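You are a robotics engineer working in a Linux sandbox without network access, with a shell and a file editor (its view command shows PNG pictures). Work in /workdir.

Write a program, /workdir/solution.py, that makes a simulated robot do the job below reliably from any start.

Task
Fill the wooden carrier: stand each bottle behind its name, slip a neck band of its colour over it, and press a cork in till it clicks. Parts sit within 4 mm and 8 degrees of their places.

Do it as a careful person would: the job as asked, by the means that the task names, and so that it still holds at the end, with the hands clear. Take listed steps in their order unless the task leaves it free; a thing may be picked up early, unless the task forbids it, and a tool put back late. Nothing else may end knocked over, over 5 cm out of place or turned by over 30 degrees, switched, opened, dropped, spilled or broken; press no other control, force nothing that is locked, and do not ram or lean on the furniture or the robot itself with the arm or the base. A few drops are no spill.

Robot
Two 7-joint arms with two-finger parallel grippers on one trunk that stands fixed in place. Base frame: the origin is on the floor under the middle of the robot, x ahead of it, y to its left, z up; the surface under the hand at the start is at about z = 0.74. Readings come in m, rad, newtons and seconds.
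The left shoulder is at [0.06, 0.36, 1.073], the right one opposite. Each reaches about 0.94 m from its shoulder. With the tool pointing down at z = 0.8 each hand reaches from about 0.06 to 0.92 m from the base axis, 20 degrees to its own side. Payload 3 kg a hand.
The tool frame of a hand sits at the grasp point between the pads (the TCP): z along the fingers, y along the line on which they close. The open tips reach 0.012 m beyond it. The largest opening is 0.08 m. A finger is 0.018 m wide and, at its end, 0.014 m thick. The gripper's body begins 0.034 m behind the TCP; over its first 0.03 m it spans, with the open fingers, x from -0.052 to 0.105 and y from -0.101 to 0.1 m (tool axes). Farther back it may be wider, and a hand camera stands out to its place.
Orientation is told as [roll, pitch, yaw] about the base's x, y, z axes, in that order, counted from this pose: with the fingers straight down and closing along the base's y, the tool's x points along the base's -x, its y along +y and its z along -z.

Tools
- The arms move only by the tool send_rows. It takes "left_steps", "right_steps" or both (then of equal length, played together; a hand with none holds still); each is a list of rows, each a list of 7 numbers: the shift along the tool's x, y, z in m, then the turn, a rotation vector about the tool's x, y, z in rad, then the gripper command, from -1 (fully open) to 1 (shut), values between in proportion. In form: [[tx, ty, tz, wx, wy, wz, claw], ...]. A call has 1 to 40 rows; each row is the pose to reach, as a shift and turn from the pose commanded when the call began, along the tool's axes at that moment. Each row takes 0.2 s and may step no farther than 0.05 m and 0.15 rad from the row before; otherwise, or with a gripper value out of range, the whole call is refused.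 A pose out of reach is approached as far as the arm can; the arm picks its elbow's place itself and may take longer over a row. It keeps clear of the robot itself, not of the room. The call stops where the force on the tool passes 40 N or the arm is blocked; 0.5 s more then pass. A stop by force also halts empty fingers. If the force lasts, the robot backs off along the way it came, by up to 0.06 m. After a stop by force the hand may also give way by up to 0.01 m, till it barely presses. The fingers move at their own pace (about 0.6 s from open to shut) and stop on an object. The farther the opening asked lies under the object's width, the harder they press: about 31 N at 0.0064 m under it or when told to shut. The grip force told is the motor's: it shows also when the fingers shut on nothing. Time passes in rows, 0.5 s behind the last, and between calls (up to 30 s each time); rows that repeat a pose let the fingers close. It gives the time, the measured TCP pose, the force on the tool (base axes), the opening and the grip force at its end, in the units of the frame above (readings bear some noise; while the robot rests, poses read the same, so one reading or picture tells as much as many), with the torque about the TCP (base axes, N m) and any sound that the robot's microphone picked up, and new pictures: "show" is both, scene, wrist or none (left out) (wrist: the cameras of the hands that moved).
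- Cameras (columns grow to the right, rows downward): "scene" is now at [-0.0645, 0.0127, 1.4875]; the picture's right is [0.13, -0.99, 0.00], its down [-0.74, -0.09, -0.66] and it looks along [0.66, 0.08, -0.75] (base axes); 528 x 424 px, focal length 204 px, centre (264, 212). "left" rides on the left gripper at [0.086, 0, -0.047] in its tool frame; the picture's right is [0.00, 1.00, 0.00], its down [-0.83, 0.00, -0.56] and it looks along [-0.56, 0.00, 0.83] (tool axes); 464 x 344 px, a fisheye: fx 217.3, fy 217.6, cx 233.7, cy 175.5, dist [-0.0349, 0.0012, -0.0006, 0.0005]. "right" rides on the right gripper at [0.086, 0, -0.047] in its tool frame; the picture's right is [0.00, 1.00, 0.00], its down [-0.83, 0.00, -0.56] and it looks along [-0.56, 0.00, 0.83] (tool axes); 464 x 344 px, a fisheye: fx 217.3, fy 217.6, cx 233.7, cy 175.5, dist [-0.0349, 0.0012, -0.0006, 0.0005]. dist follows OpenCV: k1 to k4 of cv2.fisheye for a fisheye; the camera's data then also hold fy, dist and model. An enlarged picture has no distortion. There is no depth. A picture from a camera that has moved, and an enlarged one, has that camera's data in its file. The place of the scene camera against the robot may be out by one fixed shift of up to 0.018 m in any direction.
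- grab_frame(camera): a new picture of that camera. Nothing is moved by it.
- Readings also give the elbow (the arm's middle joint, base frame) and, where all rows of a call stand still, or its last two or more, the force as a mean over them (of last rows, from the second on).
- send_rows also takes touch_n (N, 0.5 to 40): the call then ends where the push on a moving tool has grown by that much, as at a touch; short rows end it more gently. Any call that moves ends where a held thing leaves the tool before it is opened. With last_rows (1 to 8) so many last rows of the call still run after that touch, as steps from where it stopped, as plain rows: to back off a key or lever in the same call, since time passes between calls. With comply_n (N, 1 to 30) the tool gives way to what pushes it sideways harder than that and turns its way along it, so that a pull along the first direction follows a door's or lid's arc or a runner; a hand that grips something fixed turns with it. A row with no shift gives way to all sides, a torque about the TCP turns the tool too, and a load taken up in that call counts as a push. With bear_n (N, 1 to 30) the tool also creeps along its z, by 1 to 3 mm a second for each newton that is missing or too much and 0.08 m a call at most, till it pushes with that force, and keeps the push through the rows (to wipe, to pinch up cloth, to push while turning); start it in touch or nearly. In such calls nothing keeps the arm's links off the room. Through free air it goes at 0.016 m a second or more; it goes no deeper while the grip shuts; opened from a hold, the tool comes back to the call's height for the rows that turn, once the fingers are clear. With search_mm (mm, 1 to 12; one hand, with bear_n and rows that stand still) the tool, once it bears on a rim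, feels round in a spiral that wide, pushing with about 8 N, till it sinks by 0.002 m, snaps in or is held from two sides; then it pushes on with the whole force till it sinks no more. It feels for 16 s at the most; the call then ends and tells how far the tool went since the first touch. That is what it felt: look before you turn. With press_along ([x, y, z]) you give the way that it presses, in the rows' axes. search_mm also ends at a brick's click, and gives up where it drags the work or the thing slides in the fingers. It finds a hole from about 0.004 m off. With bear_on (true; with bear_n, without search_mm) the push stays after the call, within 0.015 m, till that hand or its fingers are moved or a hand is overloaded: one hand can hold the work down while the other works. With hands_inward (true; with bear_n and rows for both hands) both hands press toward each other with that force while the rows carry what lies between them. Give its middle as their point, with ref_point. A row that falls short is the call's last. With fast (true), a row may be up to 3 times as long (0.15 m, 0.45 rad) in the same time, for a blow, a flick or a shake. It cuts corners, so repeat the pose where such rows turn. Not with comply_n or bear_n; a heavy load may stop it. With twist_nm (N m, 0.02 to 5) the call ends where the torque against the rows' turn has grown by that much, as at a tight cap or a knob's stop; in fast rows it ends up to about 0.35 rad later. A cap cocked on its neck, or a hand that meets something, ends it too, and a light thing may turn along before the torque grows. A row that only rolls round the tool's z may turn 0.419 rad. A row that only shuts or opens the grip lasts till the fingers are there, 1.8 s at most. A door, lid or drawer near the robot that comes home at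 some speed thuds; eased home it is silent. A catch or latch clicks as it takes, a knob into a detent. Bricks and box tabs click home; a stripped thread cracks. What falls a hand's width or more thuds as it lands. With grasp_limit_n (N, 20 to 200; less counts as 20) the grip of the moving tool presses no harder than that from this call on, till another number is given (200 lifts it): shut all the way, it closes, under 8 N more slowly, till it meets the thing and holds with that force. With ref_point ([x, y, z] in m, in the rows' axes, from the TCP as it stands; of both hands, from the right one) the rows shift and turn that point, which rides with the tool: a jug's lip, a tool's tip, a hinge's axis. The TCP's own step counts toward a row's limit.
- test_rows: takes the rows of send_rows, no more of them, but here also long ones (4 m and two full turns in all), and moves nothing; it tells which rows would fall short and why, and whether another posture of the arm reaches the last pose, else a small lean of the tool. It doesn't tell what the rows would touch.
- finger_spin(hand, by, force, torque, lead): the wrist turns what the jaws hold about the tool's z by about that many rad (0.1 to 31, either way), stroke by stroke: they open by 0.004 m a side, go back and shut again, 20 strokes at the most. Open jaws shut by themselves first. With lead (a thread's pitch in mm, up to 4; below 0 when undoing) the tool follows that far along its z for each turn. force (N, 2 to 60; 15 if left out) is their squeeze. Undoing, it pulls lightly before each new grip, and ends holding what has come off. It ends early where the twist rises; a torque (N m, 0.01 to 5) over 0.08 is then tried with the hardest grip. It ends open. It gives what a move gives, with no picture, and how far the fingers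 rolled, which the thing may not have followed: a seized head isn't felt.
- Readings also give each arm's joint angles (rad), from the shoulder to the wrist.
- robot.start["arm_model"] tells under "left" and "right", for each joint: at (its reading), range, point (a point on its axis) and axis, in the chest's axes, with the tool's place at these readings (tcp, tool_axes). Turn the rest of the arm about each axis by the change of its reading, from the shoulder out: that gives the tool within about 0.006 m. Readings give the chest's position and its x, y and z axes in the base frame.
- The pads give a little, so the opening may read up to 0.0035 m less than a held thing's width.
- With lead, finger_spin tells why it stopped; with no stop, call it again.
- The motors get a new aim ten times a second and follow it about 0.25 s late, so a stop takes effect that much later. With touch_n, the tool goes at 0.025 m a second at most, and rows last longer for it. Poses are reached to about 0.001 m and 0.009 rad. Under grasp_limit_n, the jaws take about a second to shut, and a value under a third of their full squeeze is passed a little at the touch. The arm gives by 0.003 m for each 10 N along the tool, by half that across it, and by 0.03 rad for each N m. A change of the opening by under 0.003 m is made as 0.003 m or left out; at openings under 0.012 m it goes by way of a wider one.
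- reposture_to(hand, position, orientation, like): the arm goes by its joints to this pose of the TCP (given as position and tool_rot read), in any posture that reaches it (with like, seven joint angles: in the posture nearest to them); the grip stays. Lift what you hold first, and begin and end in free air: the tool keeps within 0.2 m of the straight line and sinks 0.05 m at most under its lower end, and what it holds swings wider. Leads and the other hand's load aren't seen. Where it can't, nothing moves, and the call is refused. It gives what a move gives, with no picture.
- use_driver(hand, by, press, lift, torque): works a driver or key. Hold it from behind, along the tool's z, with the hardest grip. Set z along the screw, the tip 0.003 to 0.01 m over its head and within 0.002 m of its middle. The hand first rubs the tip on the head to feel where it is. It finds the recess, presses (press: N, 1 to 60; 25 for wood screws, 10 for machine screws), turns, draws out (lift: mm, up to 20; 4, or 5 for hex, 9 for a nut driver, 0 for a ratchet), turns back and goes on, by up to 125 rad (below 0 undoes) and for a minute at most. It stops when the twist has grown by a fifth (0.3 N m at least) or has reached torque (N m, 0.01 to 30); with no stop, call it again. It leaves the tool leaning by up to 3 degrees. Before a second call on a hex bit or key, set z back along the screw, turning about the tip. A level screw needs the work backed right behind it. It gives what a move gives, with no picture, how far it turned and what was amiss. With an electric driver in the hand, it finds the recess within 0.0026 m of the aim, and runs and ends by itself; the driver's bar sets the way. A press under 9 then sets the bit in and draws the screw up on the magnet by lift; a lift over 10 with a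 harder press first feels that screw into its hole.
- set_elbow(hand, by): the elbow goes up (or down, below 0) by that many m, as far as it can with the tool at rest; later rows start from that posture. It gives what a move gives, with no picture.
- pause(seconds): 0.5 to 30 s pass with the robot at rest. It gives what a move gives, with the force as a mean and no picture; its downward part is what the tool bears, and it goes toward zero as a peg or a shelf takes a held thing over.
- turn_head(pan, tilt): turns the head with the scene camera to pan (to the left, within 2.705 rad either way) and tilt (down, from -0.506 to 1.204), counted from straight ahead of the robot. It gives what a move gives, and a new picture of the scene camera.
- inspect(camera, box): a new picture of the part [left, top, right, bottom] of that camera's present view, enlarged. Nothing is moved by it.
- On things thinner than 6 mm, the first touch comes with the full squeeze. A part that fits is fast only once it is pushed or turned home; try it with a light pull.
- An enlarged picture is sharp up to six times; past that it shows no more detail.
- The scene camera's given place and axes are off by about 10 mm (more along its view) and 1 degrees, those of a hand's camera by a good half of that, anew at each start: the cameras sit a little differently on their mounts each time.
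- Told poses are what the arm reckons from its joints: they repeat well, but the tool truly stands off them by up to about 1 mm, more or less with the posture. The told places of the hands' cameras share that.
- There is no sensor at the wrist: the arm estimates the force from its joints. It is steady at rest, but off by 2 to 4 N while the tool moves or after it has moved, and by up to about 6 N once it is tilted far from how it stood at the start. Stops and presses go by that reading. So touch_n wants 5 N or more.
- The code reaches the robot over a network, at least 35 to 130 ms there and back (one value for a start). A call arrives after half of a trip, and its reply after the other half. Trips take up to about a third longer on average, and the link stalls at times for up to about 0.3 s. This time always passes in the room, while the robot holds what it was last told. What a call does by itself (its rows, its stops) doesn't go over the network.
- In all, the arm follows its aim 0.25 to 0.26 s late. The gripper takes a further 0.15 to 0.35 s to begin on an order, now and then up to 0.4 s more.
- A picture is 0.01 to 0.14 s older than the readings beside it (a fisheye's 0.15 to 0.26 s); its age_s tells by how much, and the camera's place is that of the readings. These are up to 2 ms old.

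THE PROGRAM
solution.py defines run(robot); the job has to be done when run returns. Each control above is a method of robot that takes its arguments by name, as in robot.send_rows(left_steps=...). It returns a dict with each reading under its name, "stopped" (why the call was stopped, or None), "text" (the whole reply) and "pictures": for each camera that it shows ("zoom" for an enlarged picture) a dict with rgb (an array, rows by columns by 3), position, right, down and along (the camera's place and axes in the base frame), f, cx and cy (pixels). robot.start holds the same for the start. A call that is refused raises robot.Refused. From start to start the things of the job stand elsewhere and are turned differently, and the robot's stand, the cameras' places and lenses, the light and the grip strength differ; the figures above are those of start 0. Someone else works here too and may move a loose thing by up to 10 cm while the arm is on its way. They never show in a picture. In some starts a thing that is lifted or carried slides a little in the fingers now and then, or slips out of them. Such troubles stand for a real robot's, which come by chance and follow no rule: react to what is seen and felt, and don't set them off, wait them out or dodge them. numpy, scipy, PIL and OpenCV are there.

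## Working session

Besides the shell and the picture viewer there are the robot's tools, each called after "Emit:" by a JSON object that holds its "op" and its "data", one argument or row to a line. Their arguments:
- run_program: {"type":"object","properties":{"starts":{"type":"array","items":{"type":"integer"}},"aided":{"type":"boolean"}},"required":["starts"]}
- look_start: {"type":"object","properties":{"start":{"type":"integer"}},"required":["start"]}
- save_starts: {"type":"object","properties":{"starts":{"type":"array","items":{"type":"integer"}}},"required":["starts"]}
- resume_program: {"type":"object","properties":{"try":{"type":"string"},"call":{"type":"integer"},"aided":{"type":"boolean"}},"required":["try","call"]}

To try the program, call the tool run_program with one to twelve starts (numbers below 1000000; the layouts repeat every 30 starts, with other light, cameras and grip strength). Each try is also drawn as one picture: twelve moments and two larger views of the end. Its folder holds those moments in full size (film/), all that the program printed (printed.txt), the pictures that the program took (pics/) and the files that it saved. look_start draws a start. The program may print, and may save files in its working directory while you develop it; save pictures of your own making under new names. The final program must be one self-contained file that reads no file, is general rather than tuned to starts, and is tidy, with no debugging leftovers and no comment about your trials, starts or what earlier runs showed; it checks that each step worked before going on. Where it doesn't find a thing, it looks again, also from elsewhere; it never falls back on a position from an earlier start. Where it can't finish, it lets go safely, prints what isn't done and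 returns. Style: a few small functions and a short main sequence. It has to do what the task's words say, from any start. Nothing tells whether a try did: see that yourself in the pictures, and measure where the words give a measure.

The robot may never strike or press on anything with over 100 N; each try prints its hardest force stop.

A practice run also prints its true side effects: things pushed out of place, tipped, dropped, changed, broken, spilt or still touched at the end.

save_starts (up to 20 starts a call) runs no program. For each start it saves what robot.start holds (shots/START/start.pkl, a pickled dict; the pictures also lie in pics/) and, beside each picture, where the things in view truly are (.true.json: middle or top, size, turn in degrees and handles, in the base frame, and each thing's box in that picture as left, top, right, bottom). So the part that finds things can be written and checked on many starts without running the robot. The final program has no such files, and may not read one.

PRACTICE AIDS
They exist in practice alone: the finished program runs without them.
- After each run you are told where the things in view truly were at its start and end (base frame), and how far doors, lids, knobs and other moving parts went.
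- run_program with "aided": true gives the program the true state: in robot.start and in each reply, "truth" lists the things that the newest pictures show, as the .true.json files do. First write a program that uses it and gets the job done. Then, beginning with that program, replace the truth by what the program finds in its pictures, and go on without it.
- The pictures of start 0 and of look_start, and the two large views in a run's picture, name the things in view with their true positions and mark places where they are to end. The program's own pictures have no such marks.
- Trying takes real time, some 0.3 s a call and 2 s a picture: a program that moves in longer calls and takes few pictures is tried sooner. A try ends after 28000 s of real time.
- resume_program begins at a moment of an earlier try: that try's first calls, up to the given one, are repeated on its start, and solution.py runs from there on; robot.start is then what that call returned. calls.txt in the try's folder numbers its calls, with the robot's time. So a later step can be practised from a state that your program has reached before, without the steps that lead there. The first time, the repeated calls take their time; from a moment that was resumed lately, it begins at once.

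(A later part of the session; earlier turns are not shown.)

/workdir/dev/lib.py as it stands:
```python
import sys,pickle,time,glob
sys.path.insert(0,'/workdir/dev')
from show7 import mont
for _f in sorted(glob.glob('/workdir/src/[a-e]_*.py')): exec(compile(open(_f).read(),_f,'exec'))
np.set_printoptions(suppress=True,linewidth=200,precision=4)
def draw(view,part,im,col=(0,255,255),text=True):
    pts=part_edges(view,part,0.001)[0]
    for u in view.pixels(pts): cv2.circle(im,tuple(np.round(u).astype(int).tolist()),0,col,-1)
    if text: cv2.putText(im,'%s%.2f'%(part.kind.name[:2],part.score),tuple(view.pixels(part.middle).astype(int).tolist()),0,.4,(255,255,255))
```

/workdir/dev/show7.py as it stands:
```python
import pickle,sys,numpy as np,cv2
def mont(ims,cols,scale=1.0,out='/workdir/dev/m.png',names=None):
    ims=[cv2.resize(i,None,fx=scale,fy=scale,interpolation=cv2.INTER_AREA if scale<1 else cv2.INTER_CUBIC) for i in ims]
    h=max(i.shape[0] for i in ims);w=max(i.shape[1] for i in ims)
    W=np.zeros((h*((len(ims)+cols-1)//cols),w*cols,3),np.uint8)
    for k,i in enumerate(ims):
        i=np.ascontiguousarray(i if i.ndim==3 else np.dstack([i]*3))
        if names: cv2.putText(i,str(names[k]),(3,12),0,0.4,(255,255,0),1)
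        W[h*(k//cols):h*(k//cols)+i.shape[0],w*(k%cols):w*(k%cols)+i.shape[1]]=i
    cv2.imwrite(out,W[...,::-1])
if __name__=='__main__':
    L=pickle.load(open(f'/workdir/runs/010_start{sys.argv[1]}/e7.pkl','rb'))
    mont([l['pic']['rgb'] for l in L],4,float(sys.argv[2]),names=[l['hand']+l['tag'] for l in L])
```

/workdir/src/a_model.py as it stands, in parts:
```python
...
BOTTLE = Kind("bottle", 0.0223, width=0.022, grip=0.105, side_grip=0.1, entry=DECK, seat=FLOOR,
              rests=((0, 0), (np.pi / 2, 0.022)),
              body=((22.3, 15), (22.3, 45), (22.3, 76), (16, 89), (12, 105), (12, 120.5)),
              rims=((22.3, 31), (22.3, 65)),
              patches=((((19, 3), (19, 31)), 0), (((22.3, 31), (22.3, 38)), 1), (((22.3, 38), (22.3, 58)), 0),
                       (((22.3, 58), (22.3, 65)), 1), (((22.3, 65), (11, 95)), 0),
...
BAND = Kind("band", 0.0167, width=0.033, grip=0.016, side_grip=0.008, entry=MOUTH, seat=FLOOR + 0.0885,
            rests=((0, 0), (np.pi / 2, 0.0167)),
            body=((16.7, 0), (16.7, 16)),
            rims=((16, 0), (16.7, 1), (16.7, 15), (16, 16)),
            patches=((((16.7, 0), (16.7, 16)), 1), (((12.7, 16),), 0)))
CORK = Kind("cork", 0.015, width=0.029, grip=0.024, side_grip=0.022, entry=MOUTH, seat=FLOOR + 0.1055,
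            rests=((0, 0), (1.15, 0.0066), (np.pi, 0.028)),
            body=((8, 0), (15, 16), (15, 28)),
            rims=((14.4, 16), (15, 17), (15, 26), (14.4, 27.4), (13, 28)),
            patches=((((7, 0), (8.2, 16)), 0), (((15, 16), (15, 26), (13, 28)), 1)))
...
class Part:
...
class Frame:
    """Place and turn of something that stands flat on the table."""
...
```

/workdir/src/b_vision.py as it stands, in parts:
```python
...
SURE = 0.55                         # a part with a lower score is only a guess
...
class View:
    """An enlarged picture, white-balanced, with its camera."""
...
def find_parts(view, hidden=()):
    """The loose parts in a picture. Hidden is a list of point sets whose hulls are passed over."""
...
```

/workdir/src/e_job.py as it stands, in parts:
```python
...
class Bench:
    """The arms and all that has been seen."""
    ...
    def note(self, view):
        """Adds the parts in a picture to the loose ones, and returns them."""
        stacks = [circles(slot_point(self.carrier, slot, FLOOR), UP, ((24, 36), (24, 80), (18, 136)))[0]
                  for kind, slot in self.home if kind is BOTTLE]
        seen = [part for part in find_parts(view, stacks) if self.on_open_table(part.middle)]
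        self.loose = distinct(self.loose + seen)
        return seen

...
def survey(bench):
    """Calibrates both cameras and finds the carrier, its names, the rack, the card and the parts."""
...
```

Emit:
{"op": "run_program", "data": {
  "starts": [0,3,4,6,9,10,12,15,16,17,18,19]
}}

```text
start 0: the program ran to its end; ended at 65 s after 34 calls; force stops 0; side effects: none; picture: runs/011_start0/film.png
truly, at the start (base frame, m): wooden carrier middle [0.732, 0.094, 0.767], turned -85.0 degrees; cherry cordial bottle middle [0.705, 0.353, 0.8], turned -68.0 degrees; neck band middle [0.601, -0.054, 0.748], turned -67.0 degrees; cherry cordial bottle middle [0.568, 0.274, 0.8], turned -106.0 degrees; neck band middle [0.551, 0.127, 0.748], turned -6.0 degrees; quince cordial bottle middle [0.866, 0.32, 0.8], turned -58.0 degrees; neck band middle [0.528, 0.075, 0.748], turned -86.0 degrees; quince cordial bottle middle [0.713, 0.269, 0.8], turned -79.0 degrees; neck band middle [0.49, -0.105, 0.748], turned -79.0 degrees; mint cordial bottle middle [0.625, 0.374, 0.8], turned -74.0 degrees; neck band middle [0.572, 0.194, 0.748], turned -71.0 degrees; mint cordial bottle middle [0.783, 0.277, 0.8], turned -103.0 degrees; neck band middle [0.559, 0.015, 0.748], turned -101.0 degrees; cork stopper middle [0.477, 0.07, 0.754], turned -6.0 degrees; cork stopper middle [0.463, 0.143, 0.754], turned 45.0 degrees; cork stopper middle [0.876, -0.067, 0.754], turned 113.0 degrees
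truly, at the end (base frame, m): wooden carrier middle [0.732, 0.094, 0.767], turned -85.0 degrees; cherry cordial bottle middle [0.705, 0.353, 0.8], turned -68.0 degrees; neck band middle [0.601, -0.054, 0.748], turned -67.0 degrees; cherry cordial bottle middle [0.568, 0.274, 0.8], turned -106.0 degrees; neck band middle [0.551, 0.127, 0.748], turned -6.0 degrees; quince cordial bottle middle [0.866, 0.32, 0.8], turned -58.0 degrees; neck band middle [0.528, 0.075, 0.748], turned -86.0 degrees; quince cordial bottle middle [0.713, 0.269, 0.8], turned -79.0 degrees; neck band middle [0.49, -0.105, 0.748], turned -79.0 degrees; mint cordial bottle middle [0.625, 0.374, 0.8], turned -74.0 degrees; neck band middle [0.572, 0.194, 0.748], turned -71.0 degrees; mint cordial bottle middle [0.783, 0.277, 0.8], turned -103.0 degrees; neck band middle [0.559, 0.015, 0.748], turned -101.0 degrees; cork stopper middle [0.477, 0.07, 0.754], turned -6.0 degrees; cork stopper middle [0.463, 0.143, 0.754], turned 45.0 degrees; cork stopper middle [0.876, -0.067, 0.754], turned 113.0 degrees

start 3: the program ran to its end; ended at 64 s after 34 calls; force stops 0; side effects: none; picture: runs/011_start3/film.png
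truly, at the start (base frame, m): wooden carrier middle [0.65, 0.148, 0.767], turned -89.0 degrees; cherry cordial bottle middle [0.659, 0.445, 0.8], turned -71.0 degrees; neck band middle [0.504, -0.005, 0.748], turned -103.0 degrees; cherry cordial bottle middle [0.505, 0.32, 0.8], turned -108.0 degrees; neck band middle [0.463, 0.139, 0.748], turned -101.0 degrees; quince cordial bottle middle [0.801, 0.317, 0.8], turned -82.0 degrees; neck band middle [0.527, 0.153, 0.748], turned -77.0 degrees; quince cordial bottle middle [0.665, 0.352, 0.8], turned -97.0 degrees; neck band middle [0.463, -0.162, 0.748], turned -131.0 degrees; mint cordial bottle middle [0.524, 0.394, 0.8], turned -65.0 degrees; neck band middle [0.506, 0.235, 0.748], turned -104.0 degrees; mint cordial bottle middle [0.776, 0.252, 0.8], turned -97.0 degrees; neck band middle [0.524, 0.05, 0.748], turned 178.0 degrees; cork stopper middle [0.786, 0.169, 0.754], turned 15.0 degrees; cork stopper middle [0.576, -0.236, 0.754], turned -70.0 degrees; cork stopper middle [0.802, 0.09, 0.754], turned -8.0 degrees
truly, at the end (base frame, m): wooden carrier middle [0.65, 0.148, 0.767], turned -89.0 degrees; cherry cordial bottle middle [0.659, 0.445, 0.8], turned -71.0 degrees; neck band middle [0.504, -0.005, 0.748], turned -103.0 degrees; cherry cordial bottle middle [0.505, 0.32, 0.8], turned -108.0 degrees; neck band middle [0.463, 0.139, 0.748], turned -101.0 degrees; quince cordial bottle middle [0.801, 0.317, 0.8], turned -82.0 degrees; neck band middle [0.527, 0.153, 0.748], turned -77.0 degrees; quince cordial bottle middle [0.665, 0.352, 0.8], turned -97.0 degrees; neck band middle [0.463, -0.162, 0.748], turned -131.0 degrees; mint cordial bottle middle [0.524, 0.394, 0.8], turned -65.0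 degrees; neck band middle [0.506, 0.235, 0.748], turned -104.0 degrees; mint cordial bottle middle [0.776, 0.252, 0.8], turned -97.0 degrees; neck band middle [0.524, 0.05, 0.748], turned 178.0 degrees; cork stopper middle [0.786, 0.169, 0.754], turned 15.0 degrees; cork stopper middle [0.576, -0.236, 0.754], turned -70.0 degrees; cork stopper middle [0.802, 0.09, 0.754], turned -8.0 degrees

start 4: the program ran to its end; ended at 65 s after 34 calls; force stops 0; side effects: none; picture: runs/011_start4/film.png
truly, at the start (base frame, m): wooden carrier middle [0.695, 0.15, 0.767], turned -90.0 degrees; cherry cordial bottle middle [0.706, 0.423, 0.8], turned -86.0 degrees; neck band middle [0.562, -0.024, 0.748], turned -117.0 degrees; cherry cordial bottle middle [0.618, 0.316, 0.8], turned -111.0 degrees; neck band middle [0.551, 0.202, 0.748], turned -113.0 degrees; quince cordial bottle middle [0.812, 0.404, 0.8], turned -78.0 degrees; neck band middle [0.565, 0.121, 0.748], turned -21.0 degrees; quince cordial bottle middle [0.697, 0.316, 0.8], turned -99.0 degrees; neck band middle [0.567, -0.124, 0.748], turned -148.0 degrees; mint cordial bottle middle [0.578, 0.43, 0.8], turned -70.0 degrees; neck band middle [0.475, 0.226, 0.748], turned -120.0 degrees; mint cordial bottle middle [0.823, 0.329, 0.8], turned -100.0 degrees; neck band middle [0.575, 0.038, 0.748], turned -90.0 degrees; cork stopper middle [0.844, 0.133, 0.754], turned 16.0 degrees; cork stopper middle [0.833, 0.211, 0.754], turned 117.0 degrees; cork stopper middle [0.618, -0.031, 0.754], turned -78.0 degrees
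truly, at the end (base frame, m): wooden carrier middle [0.695, 0.15, 0.767], turned -90.0 degrees; cherry cordial bottle middle [0.706, 0.423, 0.8], turned -86.0 degrees; neck band middle [0.562, -0.024, 0.748], turned -117.0 degrees; cherry cordial bottle middle [0.618, 0.316, 0.8], turned -111.0 degrees; neck band middle [0.551, 0.202, 0.748], turned -113.0 degrees; quince cordial bottle middle [0.812, 0.404, 0.8], turned -78.0 degrees; neck band middle [0.565, 0.121, 0.748], turned -21.0 degrees; quince cordial bottle middle [0.697, 0.316, 0.8], turned -99.0 degrees; neck band middle [0.567, -0.124, 0.748], turned -148.0 degrees; mint cordial bottle middle [0.578, 0.43, 0.8], turned -70.0 degrees; neck band middle [0.475, 0.226, 0.748], turned -120.0 degrees; mint cordial bottle middle [0.823, 0.329, 0.8], turned -100.0 degrees; neck band middle [0.575, 0.038, 0.748], turned -90.0 degrees; cork stopper middle [0.844, 0.133, 0.754], turned 16.0 degrees; cork stopper middle [0.833, 0.211, 0.754], turned 117.0 degrees; cork stopper middle [0.618, -0.031, 0.754], turned -78.0 degrees

start 6: the program ran to its end; ended at 65 s after 34 calls; force stops 0; side effects: none; picture: runs/011_start6/film.png
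truly, at the start (base frame, m): wooden carrier middle [0.7, 0.041, 0.767], turned -89.0 degrees; cherry cordial bottle middle [0.718, 0.33, 0.8], turned -85.0 degrees; neck band middle [0.592, -0.135, 0.748], turned -77.0 degrees; cherry cordial bottle middle [0.543, 0.226, 0.8], turned -134.0 degrees; neck band middle [0.535, 0.091, 0.748], turned -58.0 degrees; quince cordial bottle middle [0.799, 0.302, 0.8], turned -98.0 degrees; neck band middle [0.57, 0.034, 0.748], turned -85.0 degrees; quince cordial bottle middle [0.717, 0.223, 0.8], turned -107.0 degrees; neck band middle [0.537, -0.257, 0.748], turned -31.0 degrees; mint cordial bottle middle [0.638, 0.274, 0.8], turned -54.0 degrees; neck band middle [0.556, 0.149, 0.748], turned -90.0 degrees; mint cordial bottle middle [0.831, 0.23, 0.8], turned -21.0 degrees; neck band middle [0.583, -0.068, 0.748], turned -89.0 degrees; cork stopper middle [0.476, 0.129, 0.754], turned -164.0 degrees; cork stopper middle [0.825, -0.246, 0.754], turned -51.0 degrees; cork stopper middle [0.832, -0.062, 0.754], turned 38.0 degrees
truly, at the end (base frame, m): wooden carrier middle [0.7, 0.041, 0.767], turned -89.0 degrees; cherry cordial bottle middle [0.718, 0.33, 0.8], turned -85.0 degrees; neck band middle [0.592, -0.135, 0.748], turned -77.0 degrees; cherry cordial bottle middle [0.543, 0.226, 0.8], turned -134.0 degrees; neck band middle [0.535, 0.091, 0.748], turned -58.0 degrees; quince cordial bottle middle [0.799, 0.302, 0.8], turned -98.0 degrees; neck band middle [0.57, 0.034, 0.748], turned -85.0 degrees; quince cordial bottle middle [0.717, 0.223, 0.8], turned -107.0 degrees; neck band middle [0.537, -0.257, 0.748], turned -31.0 degrees; mint cordial bottle middle [0.638, 0.274, 0.8], turned -54.0 degrees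; neck band middle [0.556, 0.149, 0.748], turned -90.0 degrees; mint cordial bottle middle [0.831, 0.23, 0.8], turned -21.0 degrees; neck band middle [0.583, -0.068, 0.748], turned -89.0 degrees; cork stopper middle [0.476, 0.129, 0.754], turned -164.0 degrees; cork stopper middle [0.825, -0.246, 0.754], turned -51.0 degrees; cork stopper middle [0.832, -0.062, 0.754], turned 38.0 degrees

start 9: the program ran to its end; ended at 68 s after 34 calls; force stops 0; side effects: none; picture: runs/011_start9/film.png
truly, at the start (base frame, m): wooden carrier middle [0.647, 0.087, 0.767], turned -88.0 degrees; cherry cordial bottle middle [0.652, 0.342, 0.8], turned 8.0 degrees; neck band middle [0.479, -0.053, 0.748], turned -107.0 degrees; cherry cordial bottle middle [0.552, 0.268, 0.8], turned -106.0 degrees; neck band middle [0.518, 0.138, 0.748], turned -93.0 degrees; quince cordial bottle middle [0.776, 0.357, 0.8], turned -101.0 degrees; neck band middle [0.505, 0.073, 0.748], turned -119.0 degrees; quince cordial bottle middle [0.626, 0.265, 0.8], turned -101.0 degrees; neck band middle [0.544, -0.108, 0.748], turned -69.0 degrees; mint cordial bottle middle [0.466, 0.272, 0.8], turned -86.0 degrees; neck band middle [0.498, 0.194, 0.748], turned -86.0 degrees; mint cordial bottle middle [0.717, 0.255, 0.8], turned -78.0 degrees; neck band middle [0.476, 0.014, 0.748], turned -101.0 degrees; cork stopper middle [0.398, 0.048, 0.754], turned 24.0 degrees; cork stopper middle [0.766, 0.048, 0.754], turned -67.0 degrees; cork stopper middle [0.458, -0.144, 0.754], turned -161.0 degrees
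truly, at the end (base frame, m): wooden carrier middle [0.647, 0.087, 0.767], turned -88.0 degrees; cherry cordial bottle middle [0.652, 0.342, 0.8], turned 8.0 degrees; neck band middle [0.479, -0.053, 0.748], turned -107.0 degrees; cherry cordial bottle middle [0.552, 0.268, 0.8], turned -106.0 degrees; neck band middle [0.518, 0.138, 0.748], turned -93.0 degrees; quince cordial bottle middle [0.776, 0.357, 0.8], turned -101.0 degrees; neck band middle [0.505, 0.073, 0.748], turned -119.0 degrees; quince cordial bottle middle [0.626, 0.265, 0.8], turned -101.0 degrees; neck band middle [0.544, -0.108, 0.748], turned -69.0 degrees; mint cordial bottle middle [0.466, 0.272, 0.8], turned -86.0 degrees; neck band middle [0.498, 0.194, 0.748], turned -86.0 degrees; mint cordial bottle middle [0.717, 0.255, 0.8], turned -78.0 degrees; neck band middle [0.476, 0.014, 0.748], turned -101.0 degrees; cork stopper middle [0.398, 0.048, 0.754], turned 24.0 degrees; cork stopper middle [0.766, 0.048, 0.754], turned -67.0 degrees; cork stopper middle [0.458, -0.144, 0.754], turned -161.0 degrees

start 10: the program ran to its end; ended at 65 s after 34 calls; force stops 0; side effects: none; picture: runs/011_start10/film.png
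truly, at the start (base frame, m): wooden carrier middle [0.69, 0.192, 0.767], turned -87.0 degrees; cherry cordial bottle middle [0.704, 0.477, 0.8], turned -68.0 degrees; neck band middle [0.585, -0.019, 0.748], turned -106.0 degrees; cherry cordial bottle middle [0.621, 0.372, 0.8], turned -123.0 degrees; neck band middle [0.555, 0.26, 0.748], turned -90.0 degrees; quince cordial bottle middle [0.845, 0.369, 0.8], turned -87.0 degrees; neck band middle [0.568, 0.175, 0.748], turned -81.0 degrees; quince cordial bottle middle [0.71, 0.356, 0.8], turned -95.0 degrees; neck band middle [0.522, -0.05, 0.748], turned 173.0 degrees; mint cordial bottle middle [0.524, 0.405, 0.8], turned -70.0 degrees; neck band middle [0.534, 0.33, 0.748], turned -150.0 degrees; mint cordial bottle middle [0.783, 0.39, 0.8], turned -89.0 degrees; neck band middle [0.555, 0.068, 0.748], turned -89.0 degrees; cork stopper middle [0.456, 0.323, 0.754], turned -12.0 degrees; cork stopper middle [0.832, 0.24, 0.754], turned -137.0 degrees; cork stopper middle [0.721, -0.18, 0.754], turned -144.0 degrees
truly, at the end (base frame, m): wooden carrier middle [0.69, 0.192, 0.767], turned -87.0 degrees; cherry cordial bottle middle [0.704, 0.477, 0.8], turned -68.0 degrees; neck band middle [0.585, -0.019, 0.748], turned -106.0 degrees; cherry cordial bottle middle [0.621, 0.372, 0.8], turned -123.0 degrees; neck band middle [0.555, 0.26, 0.748], turned -90.0 degrees; quince cordial bottle middle [0.845, 0.369, 0.8], turned -87.0 degrees; neck band middle [0.568, 0.175, 0.748], turned -81.0 degrees; quince cordial bottle middle [0.71, 0.356, 0.8], turned -95.0 degrees; neck band middle [0.522, -0.05, 0.748], turned 173.0 degrees; mint cordial bottle middle [0.524, 0.405, 0.8], turned -70.0 degrees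; neck band middle [0.534, 0.33, 0.748], turned -150.0 degrees; mint cordial bottle middle [0.783, 0.39, 0.8], turned -89.0 degrees; neck band middle [0.555, 0.068, 0.748], turned -89.0 degrees; cork stopper middle [0.456, 0.323, 0.754], turned -12.0 degrees; cork stopper middle [0.832, 0.24, 0.754], turned -137.0 degrees; cork stopper middle [0.721, -0.18, 0.754], turned -144.0 degrees

start 12: the program ran to its end; ended at 64 s after 34 calls; force stops 0; side effects: none; picture: runs/011_start12/film.png
truly, at the start (base frame, m): wooden carrier middle [0.654, 0.095, 0.767], turned -91.0 degrees; cherry cordial bottle middle [0.663, 0.397, 0.8], turned 128.0 degrees; neck band middle [0.542, -0.066, 0.748], turned -100.0 degrees; cherry cordial bottle middle [0.51, 0.276, 0.8], turned -100.0 degrees; neck band middle [0.526, 0.139, 0.748], turned -104.0 degrees; quince cordial bottle middle [0.749, 0.344, 0.8], turned -70.0 degrees; neck band middle [0.489, 0.081, 0.748], turned -110.0 degrees; quince cordial bottle middle [0.619, 0.264, 0.8], turned -98.0 degrees; neck band middle [0.483, -0.121, 0.748], turned -72.0 degrees; mint cordial bottle middle [0.551, 0.382, 0.8], turned -71.0 degrees; neck band middle [0.452, 0.167, 0.748], turned -73.0 degrees; mint cordial bottle middle [0.708, 0.262, 0.8], turned -82.0 degrees; neck band middle [0.452, 0.018, 0.748], turned -67.0 degrees; cork stopper middle [0.409, -0.081, 0.754], turned 18.0 degrees; cork stopper middle [0.784, 0.143, 0.754], turned 13.0 degrees; cork stopper middle [0.842, -0.136, 0.754], turned 178.0 degrees
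truly, at the end (base frame, m): wooden carrier middle [0.654, 0.095, 0.767], turned -91.0 degrees; cherry cordial bottle middle [0.663, 0.397, 0.8], turned 128.0 degrees; neck band middle [0.542, -0.066, 0.748], turned -100.0 degrees; cherry cordial bottle middle [0.51, 0.276, 0.8], turned -100.0 degrees; neck band middle [0.526, 0.139, 0.748], turned -104.0 degrees; quince cordial bottle middle [0.749, 0.344, 0.8], turned -70.0 degrees; neck band middle [0.489, 0.081, 0.748], turned -110.0 degrees; quince cordial bottle middle [0.619, 0.264, 0.8], turned -98.0 degrees; neck band middle [0.483, -0.121, 0.748], turned -72.0 degrees; mint cordial bottle middle [0.551, 0.382, 0.8], turned -71.0 degrees; neck band middle [0.452, 0.167, 0.748], turned -73.0 degrees; mint cordial bottle middle [0.708, 0.262, 0.8], turned -82.0 degrees; neck band middle [0.452, 0.018, 0.748], turned -67.0 degrees; cork stopper middle [0.409, -0.081, 0.754], turned 18.0 degrees; cork stopper middle [0.784, 0.143, 0.754], turned 13.0 degrees; cork stopper middle [0.842, -0.136, 0.754], turned 178.0 degrees

start 15: the program ran to its end; ended at 64 s after 34 calls; force stops 0; side effects: none; picture: runs/011_start15/film.png
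truly, at the start (base frame, m): wooden carrier middle [0.654, 0.098, 0.767], turned -88.0 degrees; cherry cordial bottle middle [0.649, 0.392, 0.8], turned -80.0 degrees; neck band middle [0.436, 0.044, 0.748], turned -68.0 degrees; cherry cordial bottle middle [0.573, 0.269, 0.8], turned 16.0 degrees; neck band middle [0.496, 0.144, 0.748], turned -86.0 degrees; quince cordial bottle middle [0.718, 0.391, 0.8], turned -103.0 degrees; neck band middle [0.528, 0.086, 0.748], turned -87.0 degrees; quince cordial bottle middle [0.659, 0.287, 0.8], turned -89.0 degrees; neck band middle [0.444, -0.056, 0.748], turned 53.0 degrees; mint cordial bottle middle [0.553, 0.357, 0.8], turned -63.0 degrees; neck band middle [0.512, 0.22, 0.748], turned -92.0 degrees; mint cordial bottle middle [0.722, 0.275, 0.8], turned -101.0 degrees; neck band middle [0.523, 0.011, 0.748], turned -80.0 degrees; cork stopper middle [0.553, -0.303, 0.754], turned 98.0 degrees; cork stopper middle [0.758, -0.105, 0.754], turned 104.0 degrees; cork stopper middle [0.858, -0.122, 0.754], turned -167.0 degrees
truly, at the end (base frame, m): wooden carrier middle [0.654, 0.098, 0.767], turned -88.0 degrees; cherry cordial bottle middle [0.649, 0.392, 0.8], turned -80.0 degrees; neck band middle [0.436, 0.044, 0.748], turned -68.0 degrees; cherry cordial bottle middle [0.573, 0.269, 0.8], turned 16.0 degrees; neck band middle [0.496, 0.144, 0.748], turned -86.0 degrees; quince cordial bottle middle [0.718, 0.391, 0.8], turned -103.0 degrees; neck band middle [0.528, 0.086, 0.748], turned -87.0 degrees; quince cordial bottle middle [0.659, 0.287, 0.8], turned -89.0 degrees; neck band middle [0.444, -0.056, 0.748], turned 53.0 degrees; mint cordial bottle middle [0.553, 0.357, 0.8], turned -63.0 degrees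; neck band middle [0.512, 0.22, 0.748], turned -92.0 degrees; mint cordial bottle middle [0.722, 0.275, 0.8], turned -101.0 degrees; neck band middle [0.523, 0.011, 0.748], turned -80.0 degrees; cork stopper middle [0.553, -0.303, 0.754], turned 98.0 degrees; cork stopper middle [0.758, -0.105, 0.754], turned 104.0 degrees; cork stopper middle [0.858, -0.122, 0.754], turned -167.0 degrees

start 16: the program ran to its end; ended at 63 s after 34 calls; force stops 0; side effects: none; picture: runs/011_start16/film.png
truly, at the start (base frame, m): wooden carrier middle [0.695, 0.1, 0.767], turned -90.0 degrees; cherry cordial bottle middle [0.7, 0.363, 0.8], turned -65.0 degrees; neck band middle [0.605, -0.128, 0.748], turned -89.0 degrees; cherry cordial bottle middle [0.542, 0.253, 0.8], turned -136.0 degrees; neck band middle [0.566, 0.12, 0.748], turned -91.0 degrees; quince cordial bottle middle [0.856, 0.362, 0.8], turned -74.0 degrees; neck band middle [0.582, 0.063, 0.748], turned -85.0 degrees; quince cordial bottle middle [0.698, 0.29, 0.8], turned -96.0 degrees; neck band middle [0.466, -0.192, 0.748], turned -59.0 degrees; mint cordial bottle middle [0.559, 0.371, 0.8], turned -43.0 degrees; neck band middle [0.58, 0.178, 0.748], turned 179.0 degrees; mint cordial bottle middle [0.807, 0.282, 0.8], turned -83.0 degrees; neck band middle [0.59, -0.059, 0.748], turned -81.0 degrees; cork stopper middle [0.89, -0.124, 0.754], turned 59.0 degrees; cork stopper middle [0.498, 0.105, 0.754], turned 122.0 degrees; cork stopper middle [0.644, -0.286, 0.754], turned -77.0 degrees
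truly, at the end (base frame, m): wooden carrier middle [0.695, 0.1, 0.767], turned -90.0 degrees; cherry cordial bottle middle [0.7, 0.363, 0.8], turned -65.0 degrees; neck band middle [0.605, -0.128, 0.748], turned -89.0 degrees; cherry cordial bottle middle [0.542, 0.253, 0.8], turned -136.0 degrees; neck band middle [0.566, 0.12, 0.748], turned -91.0 degrees; quince cordial bottle middle [0.856, 0.362, 0.8], turned -74.0 degrees; neck band middle [0.582, 0.063, 0.748], turned -85.0 degrees; quince cordial bottle middle [0.698, 0.29, 0.8], turned -96.0 degrees; neck band middle [0.466, -0.192, 0.748], turned -59.0 degrees; mint cordial bottle middle [0.559, 0.371, 0.8], turned -43.0 degrees; neck band middle [0.58, 0.178, 0.748], turned 179.0 degrees; mint cordial bottle middle [0.807, 0.282, 0.8], turned -83.0 degrees; neck band middle [0.59, -0.059, 0.748], turned -81.0 degrees; cork stopper middle [0.89, -0.124, 0.754], turned 59.0 degrees; cork stopper middle [0.498, 0.105, 0.754], turned 122.0 degrees; cork stopper middle [0.644, -0.286, 0.754], turned -77.0 degrees

start 17: the program ran to its end; ended at 65 s after 34 calls; force stops 0; side effects: none; picture: runs/011_start17/film.png
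truly, at the start (base frame, m): wooden carrier middle [0.639, 0.199, 0.767], turned -90.0 degrees; cherry cordial bottle middle [0.658, 0.461, 0.8], turned -152.0 degrees; neck band middle [0.442, 0.161, 0.748], turned -99.0 degrees; cherry cordial bottle middle [0.577, 0.369, 0.8], turned -119.0 degrees; neck band middle [0.499, 0.223, 0.748], turned -93.0 degrees; quince cordial bottle middle [0.838, 0.434, 0.8], turned 7.0 degrees; neck band middle [0.518, 0.166, 0.748], turned -85.0 degrees; quince cordial bottle middle [0.668, 0.393, 0.8], turned -91.0 degrees; neck band middle [0.439, 0.095, 0.748], turned -15.0 degrees; mint cordial bottle middle [0.553, 0.475, 0.8], turned -32.0 degrees; neck band middle [0.509, 0.325, 0.748], turned -83.0 degrees; mint cordial bottle middle [0.762, 0.315, 0.8], turned -98.0 degrees; neck band middle [0.517, 0.105, 0.748], turned -102.0 degrees; cork stopper middle [0.432, 0.041, 0.754], turned -85.0 degrees; cork stopper middle [0.738, -0.196, 0.754], turned -19.0 degrees; cork stopper middle [0.765, 0.203, 0.754], turned 38.0 degrees
truly, at the end (base frame, m): wooden carrier middle [0.639, 0.199, 0.767], turned -90.0 degrees; cherry cordial bottle middle [0.658, 0.461, 0.8], turned -152.0 degrees; neck band middle [0.442, 0.161, 0.748], turned -99.0 degrees; cherry cordial bottle middle [0.577, 0.369, 0.8], turned -119.0 degrees; neck band middle [0.499, 0.223, 0.748], turned -93.0 degrees; quince cordial bottle middle [0.838, 0.434, 0.8], turned 7.0 degrees; neck band middle [0.518, 0.166, 0.748], turned -85.0 degrees; quince cordial bottle middle [0.668, 0.393, 0.8], turned -91.0 degrees; neck band middle [0.439, 0.095, 0.748], turned -15.0 degrees; mint cordial bottle middle [0.553, 0.475, 0.8], turned -32.0 degrees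; neck band middle [0.509, 0.325, 0.748], turned -83.0 degrees; mint cordial bottle middle [0.762, 0.315, 0.8], turned -98.0 degrees; neck band middle [0.517, 0.105, 0.748], turned -102.0 degrees; cork stopper middle [0.432, 0.041, 0.754], turned -85.0 degrees; cork stopper middle [0.738, -0.196, 0.754], turned -19.0 degrees; cork stopper middle [0.765, 0.203, 0.754], turned 38.0 degrees

start 18: the program ran to its end; ended at 64 s after 34 calls; force stops 0; side effects: none; picture: runs/011_start18/film.png
truly, at the start (base frame, m): wooden carrier middle [0.645, 0.1, 0.767], turned -90.0 degrees; cherry cordial bottle middle [0.653, 0.349, 0.8], turned -70.0 degrees; neck band middle [0.427, 0.05, 0.748], turned -161.0 degrees; cherry cordial bottle middle [0.575, 0.273, 0.8], turned -115.0 degrees; neck band middle [0.467, 0.124, 0.748], turned -81.0 degrees; quince cordial bottle middle [0.833, 0.371, 0.8], turned 56.0 degrees; neck band middle [0.524, 0.124, 0.748], turned -111.0 degrees; quince cordial bottle middle [0.646, 0.283, 0.8], turned -90.0 degrees; neck band middle [0.562, -0.25, 0.748], turned 176.0 degrees; mint cordial bottle middle [0.577, 0.394, 0.8], turned -92.0 degrees; neck band middle [0.457, 0.198, 0.748], turned -100.0 degrees; mint cordial bottle middle [0.763, 0.271, 0.8], turned -91.0 degrees; neck band middle [0.511, 0.014, 0.748], turned -109.0 degrees; cork stopper middle [0.507, -0.153, 0.754], turned 111.0 degrees; cork stopper middle [0.567, -0.15, 0.754], turned 126.0 degrees; cork stopper middle [0.735, -0.056, 0.754], turned -19.0 degrees
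truly, at the end (base frame, m): wooden carrier middle [0.645, 0.1, 0.767], turned -90.0 degrees; cherry cordial bottle middle [0.653, 0.349, 0.8], turned -70.0 degrees; neck band middle [0.427, 0.05, 0.748], turned -161.0 degrees; cherry cordial bottle middle [0.575, 0.273, 0.8], turned -115.0 degrees; neck band middle [0.467, 0.124, 0.748], turned -81.0 degrees; quince cordial bottle middle [0.833, 0.371, 0.8], turned 56.0 degrees; neck band middle [0.524, 0.124, 0.748], turned -111.0 degrees; quince cordial bottle middle [0.646, 0.283, 0.8], turned -90.0 degrees; neck band middle [0.562, -0.25, 0.748], turned 176.0 degrees; mint cordial bottle middle [0.577, 0.394, 0.8], turned -92.0 degrees; neck band middle [0.457, 0.198, 0.748], turned -100.0 degrees; mint cordial bottle middle [0.763, 0.271, 0.8], turned -91.0 degrees; neck band middle [0.511, 0.014, 0.748], turned -109.0 degrees; cork stopper middle [0.507, -0.153, 0.754], turned 111.0 degrees; cork stopper middle [0.567, -0.15, 0.754], turned 126.0 degrees; cork stopper middle [0.735, -0.056, 0.754], turned -19.0 degrees

start 19: the program ran to its end; ended at 66 s after 34 calls; force stops 0; side effects: none; picture: runs/011_start19/film.png
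truly, at the start (base frame, m): wooden carrier middle [0.686, 0.003, 0.767], turned -86.0 degrees; cherry cordial bottle middle [0.65, 0.254, 0.8], turned -78.0 degrees; neck band middle [0.546, -0.157, 0.748], turned -96.0 degrees; cherry cordial bottle middle [0.55, 0.17, 0.8], turned -100.0 degrees; neck band middle [0.558, 0.044, 0.748], turned -65.0 degrees; quince cordial bottle middle [0.816, 0.251, 0.8], turned -102.0 degrees; neck band middle [0.518, -0.027, 0.748], turned 24.0 degrees; quince cordial bottle middle [0.656, 0.178, 0.8], turned -104.0 degrees; neck band middle [0.41, -0.11, 0.748], turned -76.0 degrees; mint cordial bottle middle [0.51, 0.271, 0.8], turned -97.0 degrees; neck band middle [0.464, 0.104, 0.748], turned -96.0 degrees; mint cordial bottle middle [0.731, 0.18, 0.8], turned -105.0 degrees; neck band middle [0.537, -0.094, 0.748], turned -85.0 degrees; cork stopper middle [0.515, -0.279, 0.754], turned 129.0 degrees; cork stopper middle [0.64, -0.405, 0.754], turned 125.0 degrees; cork stopper middle [0.437, -0.019, 0.754], turned 165.0 degrees
truly, at the end (base frame, m): wooden carrier middle [0.686, 0.003, 0.767], turned -86.0 degrees; cherry cordial bottle middle [0.65, 0.254, 0.8], turned -78.0 degrees; neck band middle [0.546, -0.157, 0.748], turned -96.0 degrees; cherry cordial bottle middle [0.55, 0.17, 0.8], turned -100.0 degrees; neck band middle [0.558, 0.044, 0.748], turned -65.0 degrees; quince cordial bottle middle [0.816, 0.251, 0.8], turned -102.0 degrees; neck band middle [0.518, -0.027, 0.748], turned 24.0 degrees; quince cordial bottle middle [0.656, 0.178, 0.8], turned -104.0 degrees; neck band middle [0.41, -0.11, 0.748], turned -76.0 degrees; mint cordial bottle middle [0.51, 0.271, 0.8], turned -97.0 degrees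; neck band middle [0.464, 0.104, 0.748], turned -96.0 degrees; mint cordial bottle middle [0.731, 0.18, 0.8], turned -105.0 degrees; neck band middle [0.537, -0.094, 0.748], turned -85.0 degrees; cork stopper middle [0.515, -0.279, 0.754], turned 129.0 degrees; cork stopper middle [0.64, -0.405, 0.754], turned 125.0 degrees; cork stopper middle [0.437, -0.019, 0.754], turned 165.0 degrees
```

```bash
cat >> /workdir/dev/lib.py <<'E'
import json,os,re
KINDS={k.name:k for k in (BOTTLE,BAND,CORK)}
def part_of(t): return None if t is None else Part(KINDS[t[0]],*t[1:])
class FakeRobot: start=pickle.load(open('/workdir/shots/0/start.pkl','rb'))
def bench_of(st):
    b=Bench(FakeRobot); f=lambda x:x and Frame(*x)
    b.carrier,b.rack,b.card=f(st['carrier']),f(st['rack']),f(st['card']); b.names=st['names']; b.loose=[part_of(t) for t in st['loose']]; b.home={(KINDS[k],s) for k,s in st['home']}
    b.busy=b.arms[0]; return b
def looks(run): return pickle.load(open(f'/workdir/runs/{run}/looks.pkl','rb'))
def view_of(l): return View(dict(l['pic'],rgb=cv2.imdecode(l['png'],1)),l['grey'],l['mount'])
def pp(p): return 'None' if p is None else '%s/%s %s ax%s s%.2f'%(p.kind.name,p.paint,(p.foot*1e3).round(1).tolist(),np.degrees(p.axis[:2]).round(1).tolist(),p.score)
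E
cat > /workdir/dev/p1.py <<'E'
from lib import *
S={}
for f in glob.glob('/workdir/runs/011_start*/survey.pkl'): S[int(re.findall(r'start(\d+)',f)[0])]=pickle.load(open(f,'rb'))
for s in (1,2,5,7,8,11,13,14):
    L=pickle.load(open(f'/workdir/runs/010_start{s}/e7.pkl','rb'))
    G,M,c,r,k,T=pickle.load(open(f'/workdir/dev/cal{s}.pkl','rb'))
    b=bench_of(dict(carrier=c,rack=r,card=k,names={-1:'green',0:'yellow',1:'red'},loose=[],home=[]))
    for l in L:
        if l['tag']=='tile': b.note(View(l['pic'],G[l['hand']],M[l['hand']]))
    S[s]=dict(carrier=c,rack=r,card=k,names=b.names,home=[],loose=[(p.kind.name,p.paint,p.foot,p.axis,p.score) for p in b.loose])
pickle.dump(S,open('/workdir/dev/layouts.pkl','wb'))
for s in sorted(S):
    b=bench_of(S[s])
    print(s,''.join(v[0] for v in b.names.values()),[sum(p.kind is k and p.score>SURE for p in b.loose) for k in KINDS.values()],'min',[round(min(p.score for p in b.loose if p.kind is k and p.score>SURE),2) for k in KINDS.values()],'odd',[pp(p) for p in b.loose if p.score<=SURE or p.axis[2]<.9],b.rack is not None,b.card is not None)
E
cd /workdir/dev; python3 p1.py | sed 's/np.float64//g'; grep -h "calib\|END" ../runs/011_*/log.txt | awk '{print $NF}' | tr '\n' ' '
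```

```text
0 gyr [np.int64(6), np.int64(6), np.int64(5)] min [(0.6), (0.89), (0.9)] odd [] True True
1 gyr [np.int64(6), np.int64(6), np.int64(6)] min [(0.67), (0.9), (0.83)] odd [] True True
2 gyr [np.int64(6), np.int64(6), np.int64(6)] min [(0.63), (0.88), (0.87)] odd [] True True
3 gyr [np.int64(6), np.int64(6), np.int64(6)] min [(0.68), (0.77), (0.83)] odd [] True True
4 gyr [np.int64(6), np.int64(6), np.int64(6)] min [(0.75), (0.84), (0.76)] odd [] True True
5 gyr [np.int64(6), np.int64(6), np.int64(6)] min [(0.55), (0.9), (0.8)] odd [] True True
6 gyr [np.int64(6), np.int64(6), np.int64(6)] min [(0.72), (0.87), (0.82)] odd [] True True
7 gyr [np.int64(6), np.int64(6), np.int64(6)] min [(0.68), (0.89), (0.79)] odd [] True True
8 gyr [np.int64(5), np.int64(6), np.int64(6)] min [(0.67), (0.89), (0.81)] odd ['bottle/red [750.8, 355.1, 740.0] ax[-0.0, -0.0] s0.48'] True True
9 gyr [np.int64(6), np.int64(6), np.int64(6)] min [(0.67), (0.91), (0.69)] odd ['cork/cork [589.3, -188.5, 746.6] ax[-52.3, -2.0] s0.94'] True True
10 gyr [np.int64(6), np.int64(6), np.int64(6)] min [(0.72), (0.78), (0.77)] odd [] True True
11 gyr [np.int64(6), np.int64(6), np.int64(6)] min [(0.7), (0.83), (0.8)] odd ['cork/cork [738.7, -180.0, 746.6] ax[-4.2, -52.1] s0.96'] True True
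12 gyr [np.int64(6), np.int64(6), np.int64(6)] min [(0.65), (0.81), (0.83)] odd [] True True
13 gyr [np.int64(6), np.int64(6), np.int64(6)] min [(0.63), (0.89), (0.84)] odd [] True True
14 gyr [np.int64(5), np.int64(7), np.int64(6)] min [(0.67), (0.55), (0.81)] odd ['band/red [689.0, 487.1, 756.7] ax[-57.3, 1.9] s0.55'] True True
15 gyr [np.int64(6), np.int64(6), np.int64(6)] min [(0.6), (0.89), (0.86)] odd [] True True
16 gyr [np.int64(6), np.int64(6), np.int64(6)] min [(0.78), (0.89), (0.82)] odd [] True True
17 gyr [np.int64(6), np.int64(6), np.int64(7)] min [(0.63), (0.79), (0.81)] odd ['cork/cork [758.4, -191.9, 768.0] ax[0.0, 0.0] s0.85'] True True
18 gyr [np.int64(6), np.int64(6), np.int64(6)] min [(0.7), (0.85), (0.79)] odd ['cork/cork [723.8, -59.6, 746.6] ax[49.6, 16.5] s0.82'] True True
19 gyr [np.int64(6), np.int64(6), np.int64(6)] min [(0.73), (0.82), (0.82)] odd [] True True
'calibrate_camera'] 'calibrate_camera'] 'calibrate_camera'] 0.99 'calibrate_camera'] 'calibrate_camera'] 'calibrate_camera'] 0.98 6.0 'calibrate_camera'] 'calibrate_camera'] 'calibrate_camera'] 1.0 'calibrate_camera'] 'calibrate_camera'] 'calibrate_camera'] 0.98 5.7 'calibrate_camera'] 'calibrate_camera'] 'calibrate_camera'] 0.99 'calibrate_camera'] 'calibrate_camera'] 'calibrate_camera'] 1.0 6.5 'calibrate_camera'] 'calibrate_camera'] 'calibrate_camera'] 0.97 'calibrate_camera'] 'calibrate_camera'] 'calibrate_camera'] 0.91 6.9 'calibrate_camera'] 'calibrate_camera'] 'calibrate_camera'] 0.98 'calibrate_camera'] 'calibrate_camera'] 'calibrate_camera'] 0.93 5.8 'calibrate_camera'] 'calibrate_camera'] 'calibrate_camera'] 0.99 'calibrate_camera'] 'calibrate_camera'] 'calibrate_camera'] 0.95 6.4 'calibrate_camera'] 'calibrate_camera'] 'calibrate_camera'] 0.99 'calibrate_camera'] 'calibrate_camera']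 'calibrate_camera'] 0.99 6.3 'calibrate_camera'] 'calibrate_camera'] 'calibrate_camera'] 0.98 'calibrate_camera'] 'calibrate_camera'] 'calibrate_camera'] 0.99 5.9 'calibrate_camera'] 'calibrate_camera'] 'calibrate_camera'] 0.99 'calibrate_camera'] 'calibrate_camera'] 'calibrate_camera'] 0.97 5.9 'calibrate_camera'] 'calibrate_camera'] 'calibrate_camera'] 0.98 'calibrate_camera'] 'calibrate_camera'] 'calibrate_camera'] 0.96 7.2 'calibrate_camera'] 'calibrate_camera'] 'calibrate_camera'] 0.98 'calibrate_camera'] 'calibrate_camera'] 'calibrate_camera'] 0.99 6.3 'calibrate_camera'] 'calibrate_camera'] 'calibrate_camera'] 0.99 'calibrate_camera'] 'calibrate_camera'] 'calibrate_camera'] 0.99 6.0 
```

```bash
cat > /workdir/dev/v4.py <<'E'
from lib import *
# usage: run:idx ...
ims=[];names=[]
for a in sys.argv[3:]:
    run,idx=a.split(':'); L=looks(run)
    for i in map(int,idx.split(',')):
        l=L[i]; v=view_of(l); im=v.picture['rgb'].copy()
        if l['who'][0] in('visit','take'):
            for p in find_parts(v): draw(v,p,im)
        ims.append(im); names.append('%s:%d %s'%(run,i,l['who'][0]))
mont(ims,int(sys.argv[1]),float(sys.argv[2]),names=names)
E
cd /workdir/dev; python3 v4.py 4 1 011_start0:4,12,13,15 011_start17:12,13 011_start18:12 011_start9:15
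```

```text
(no output)
```

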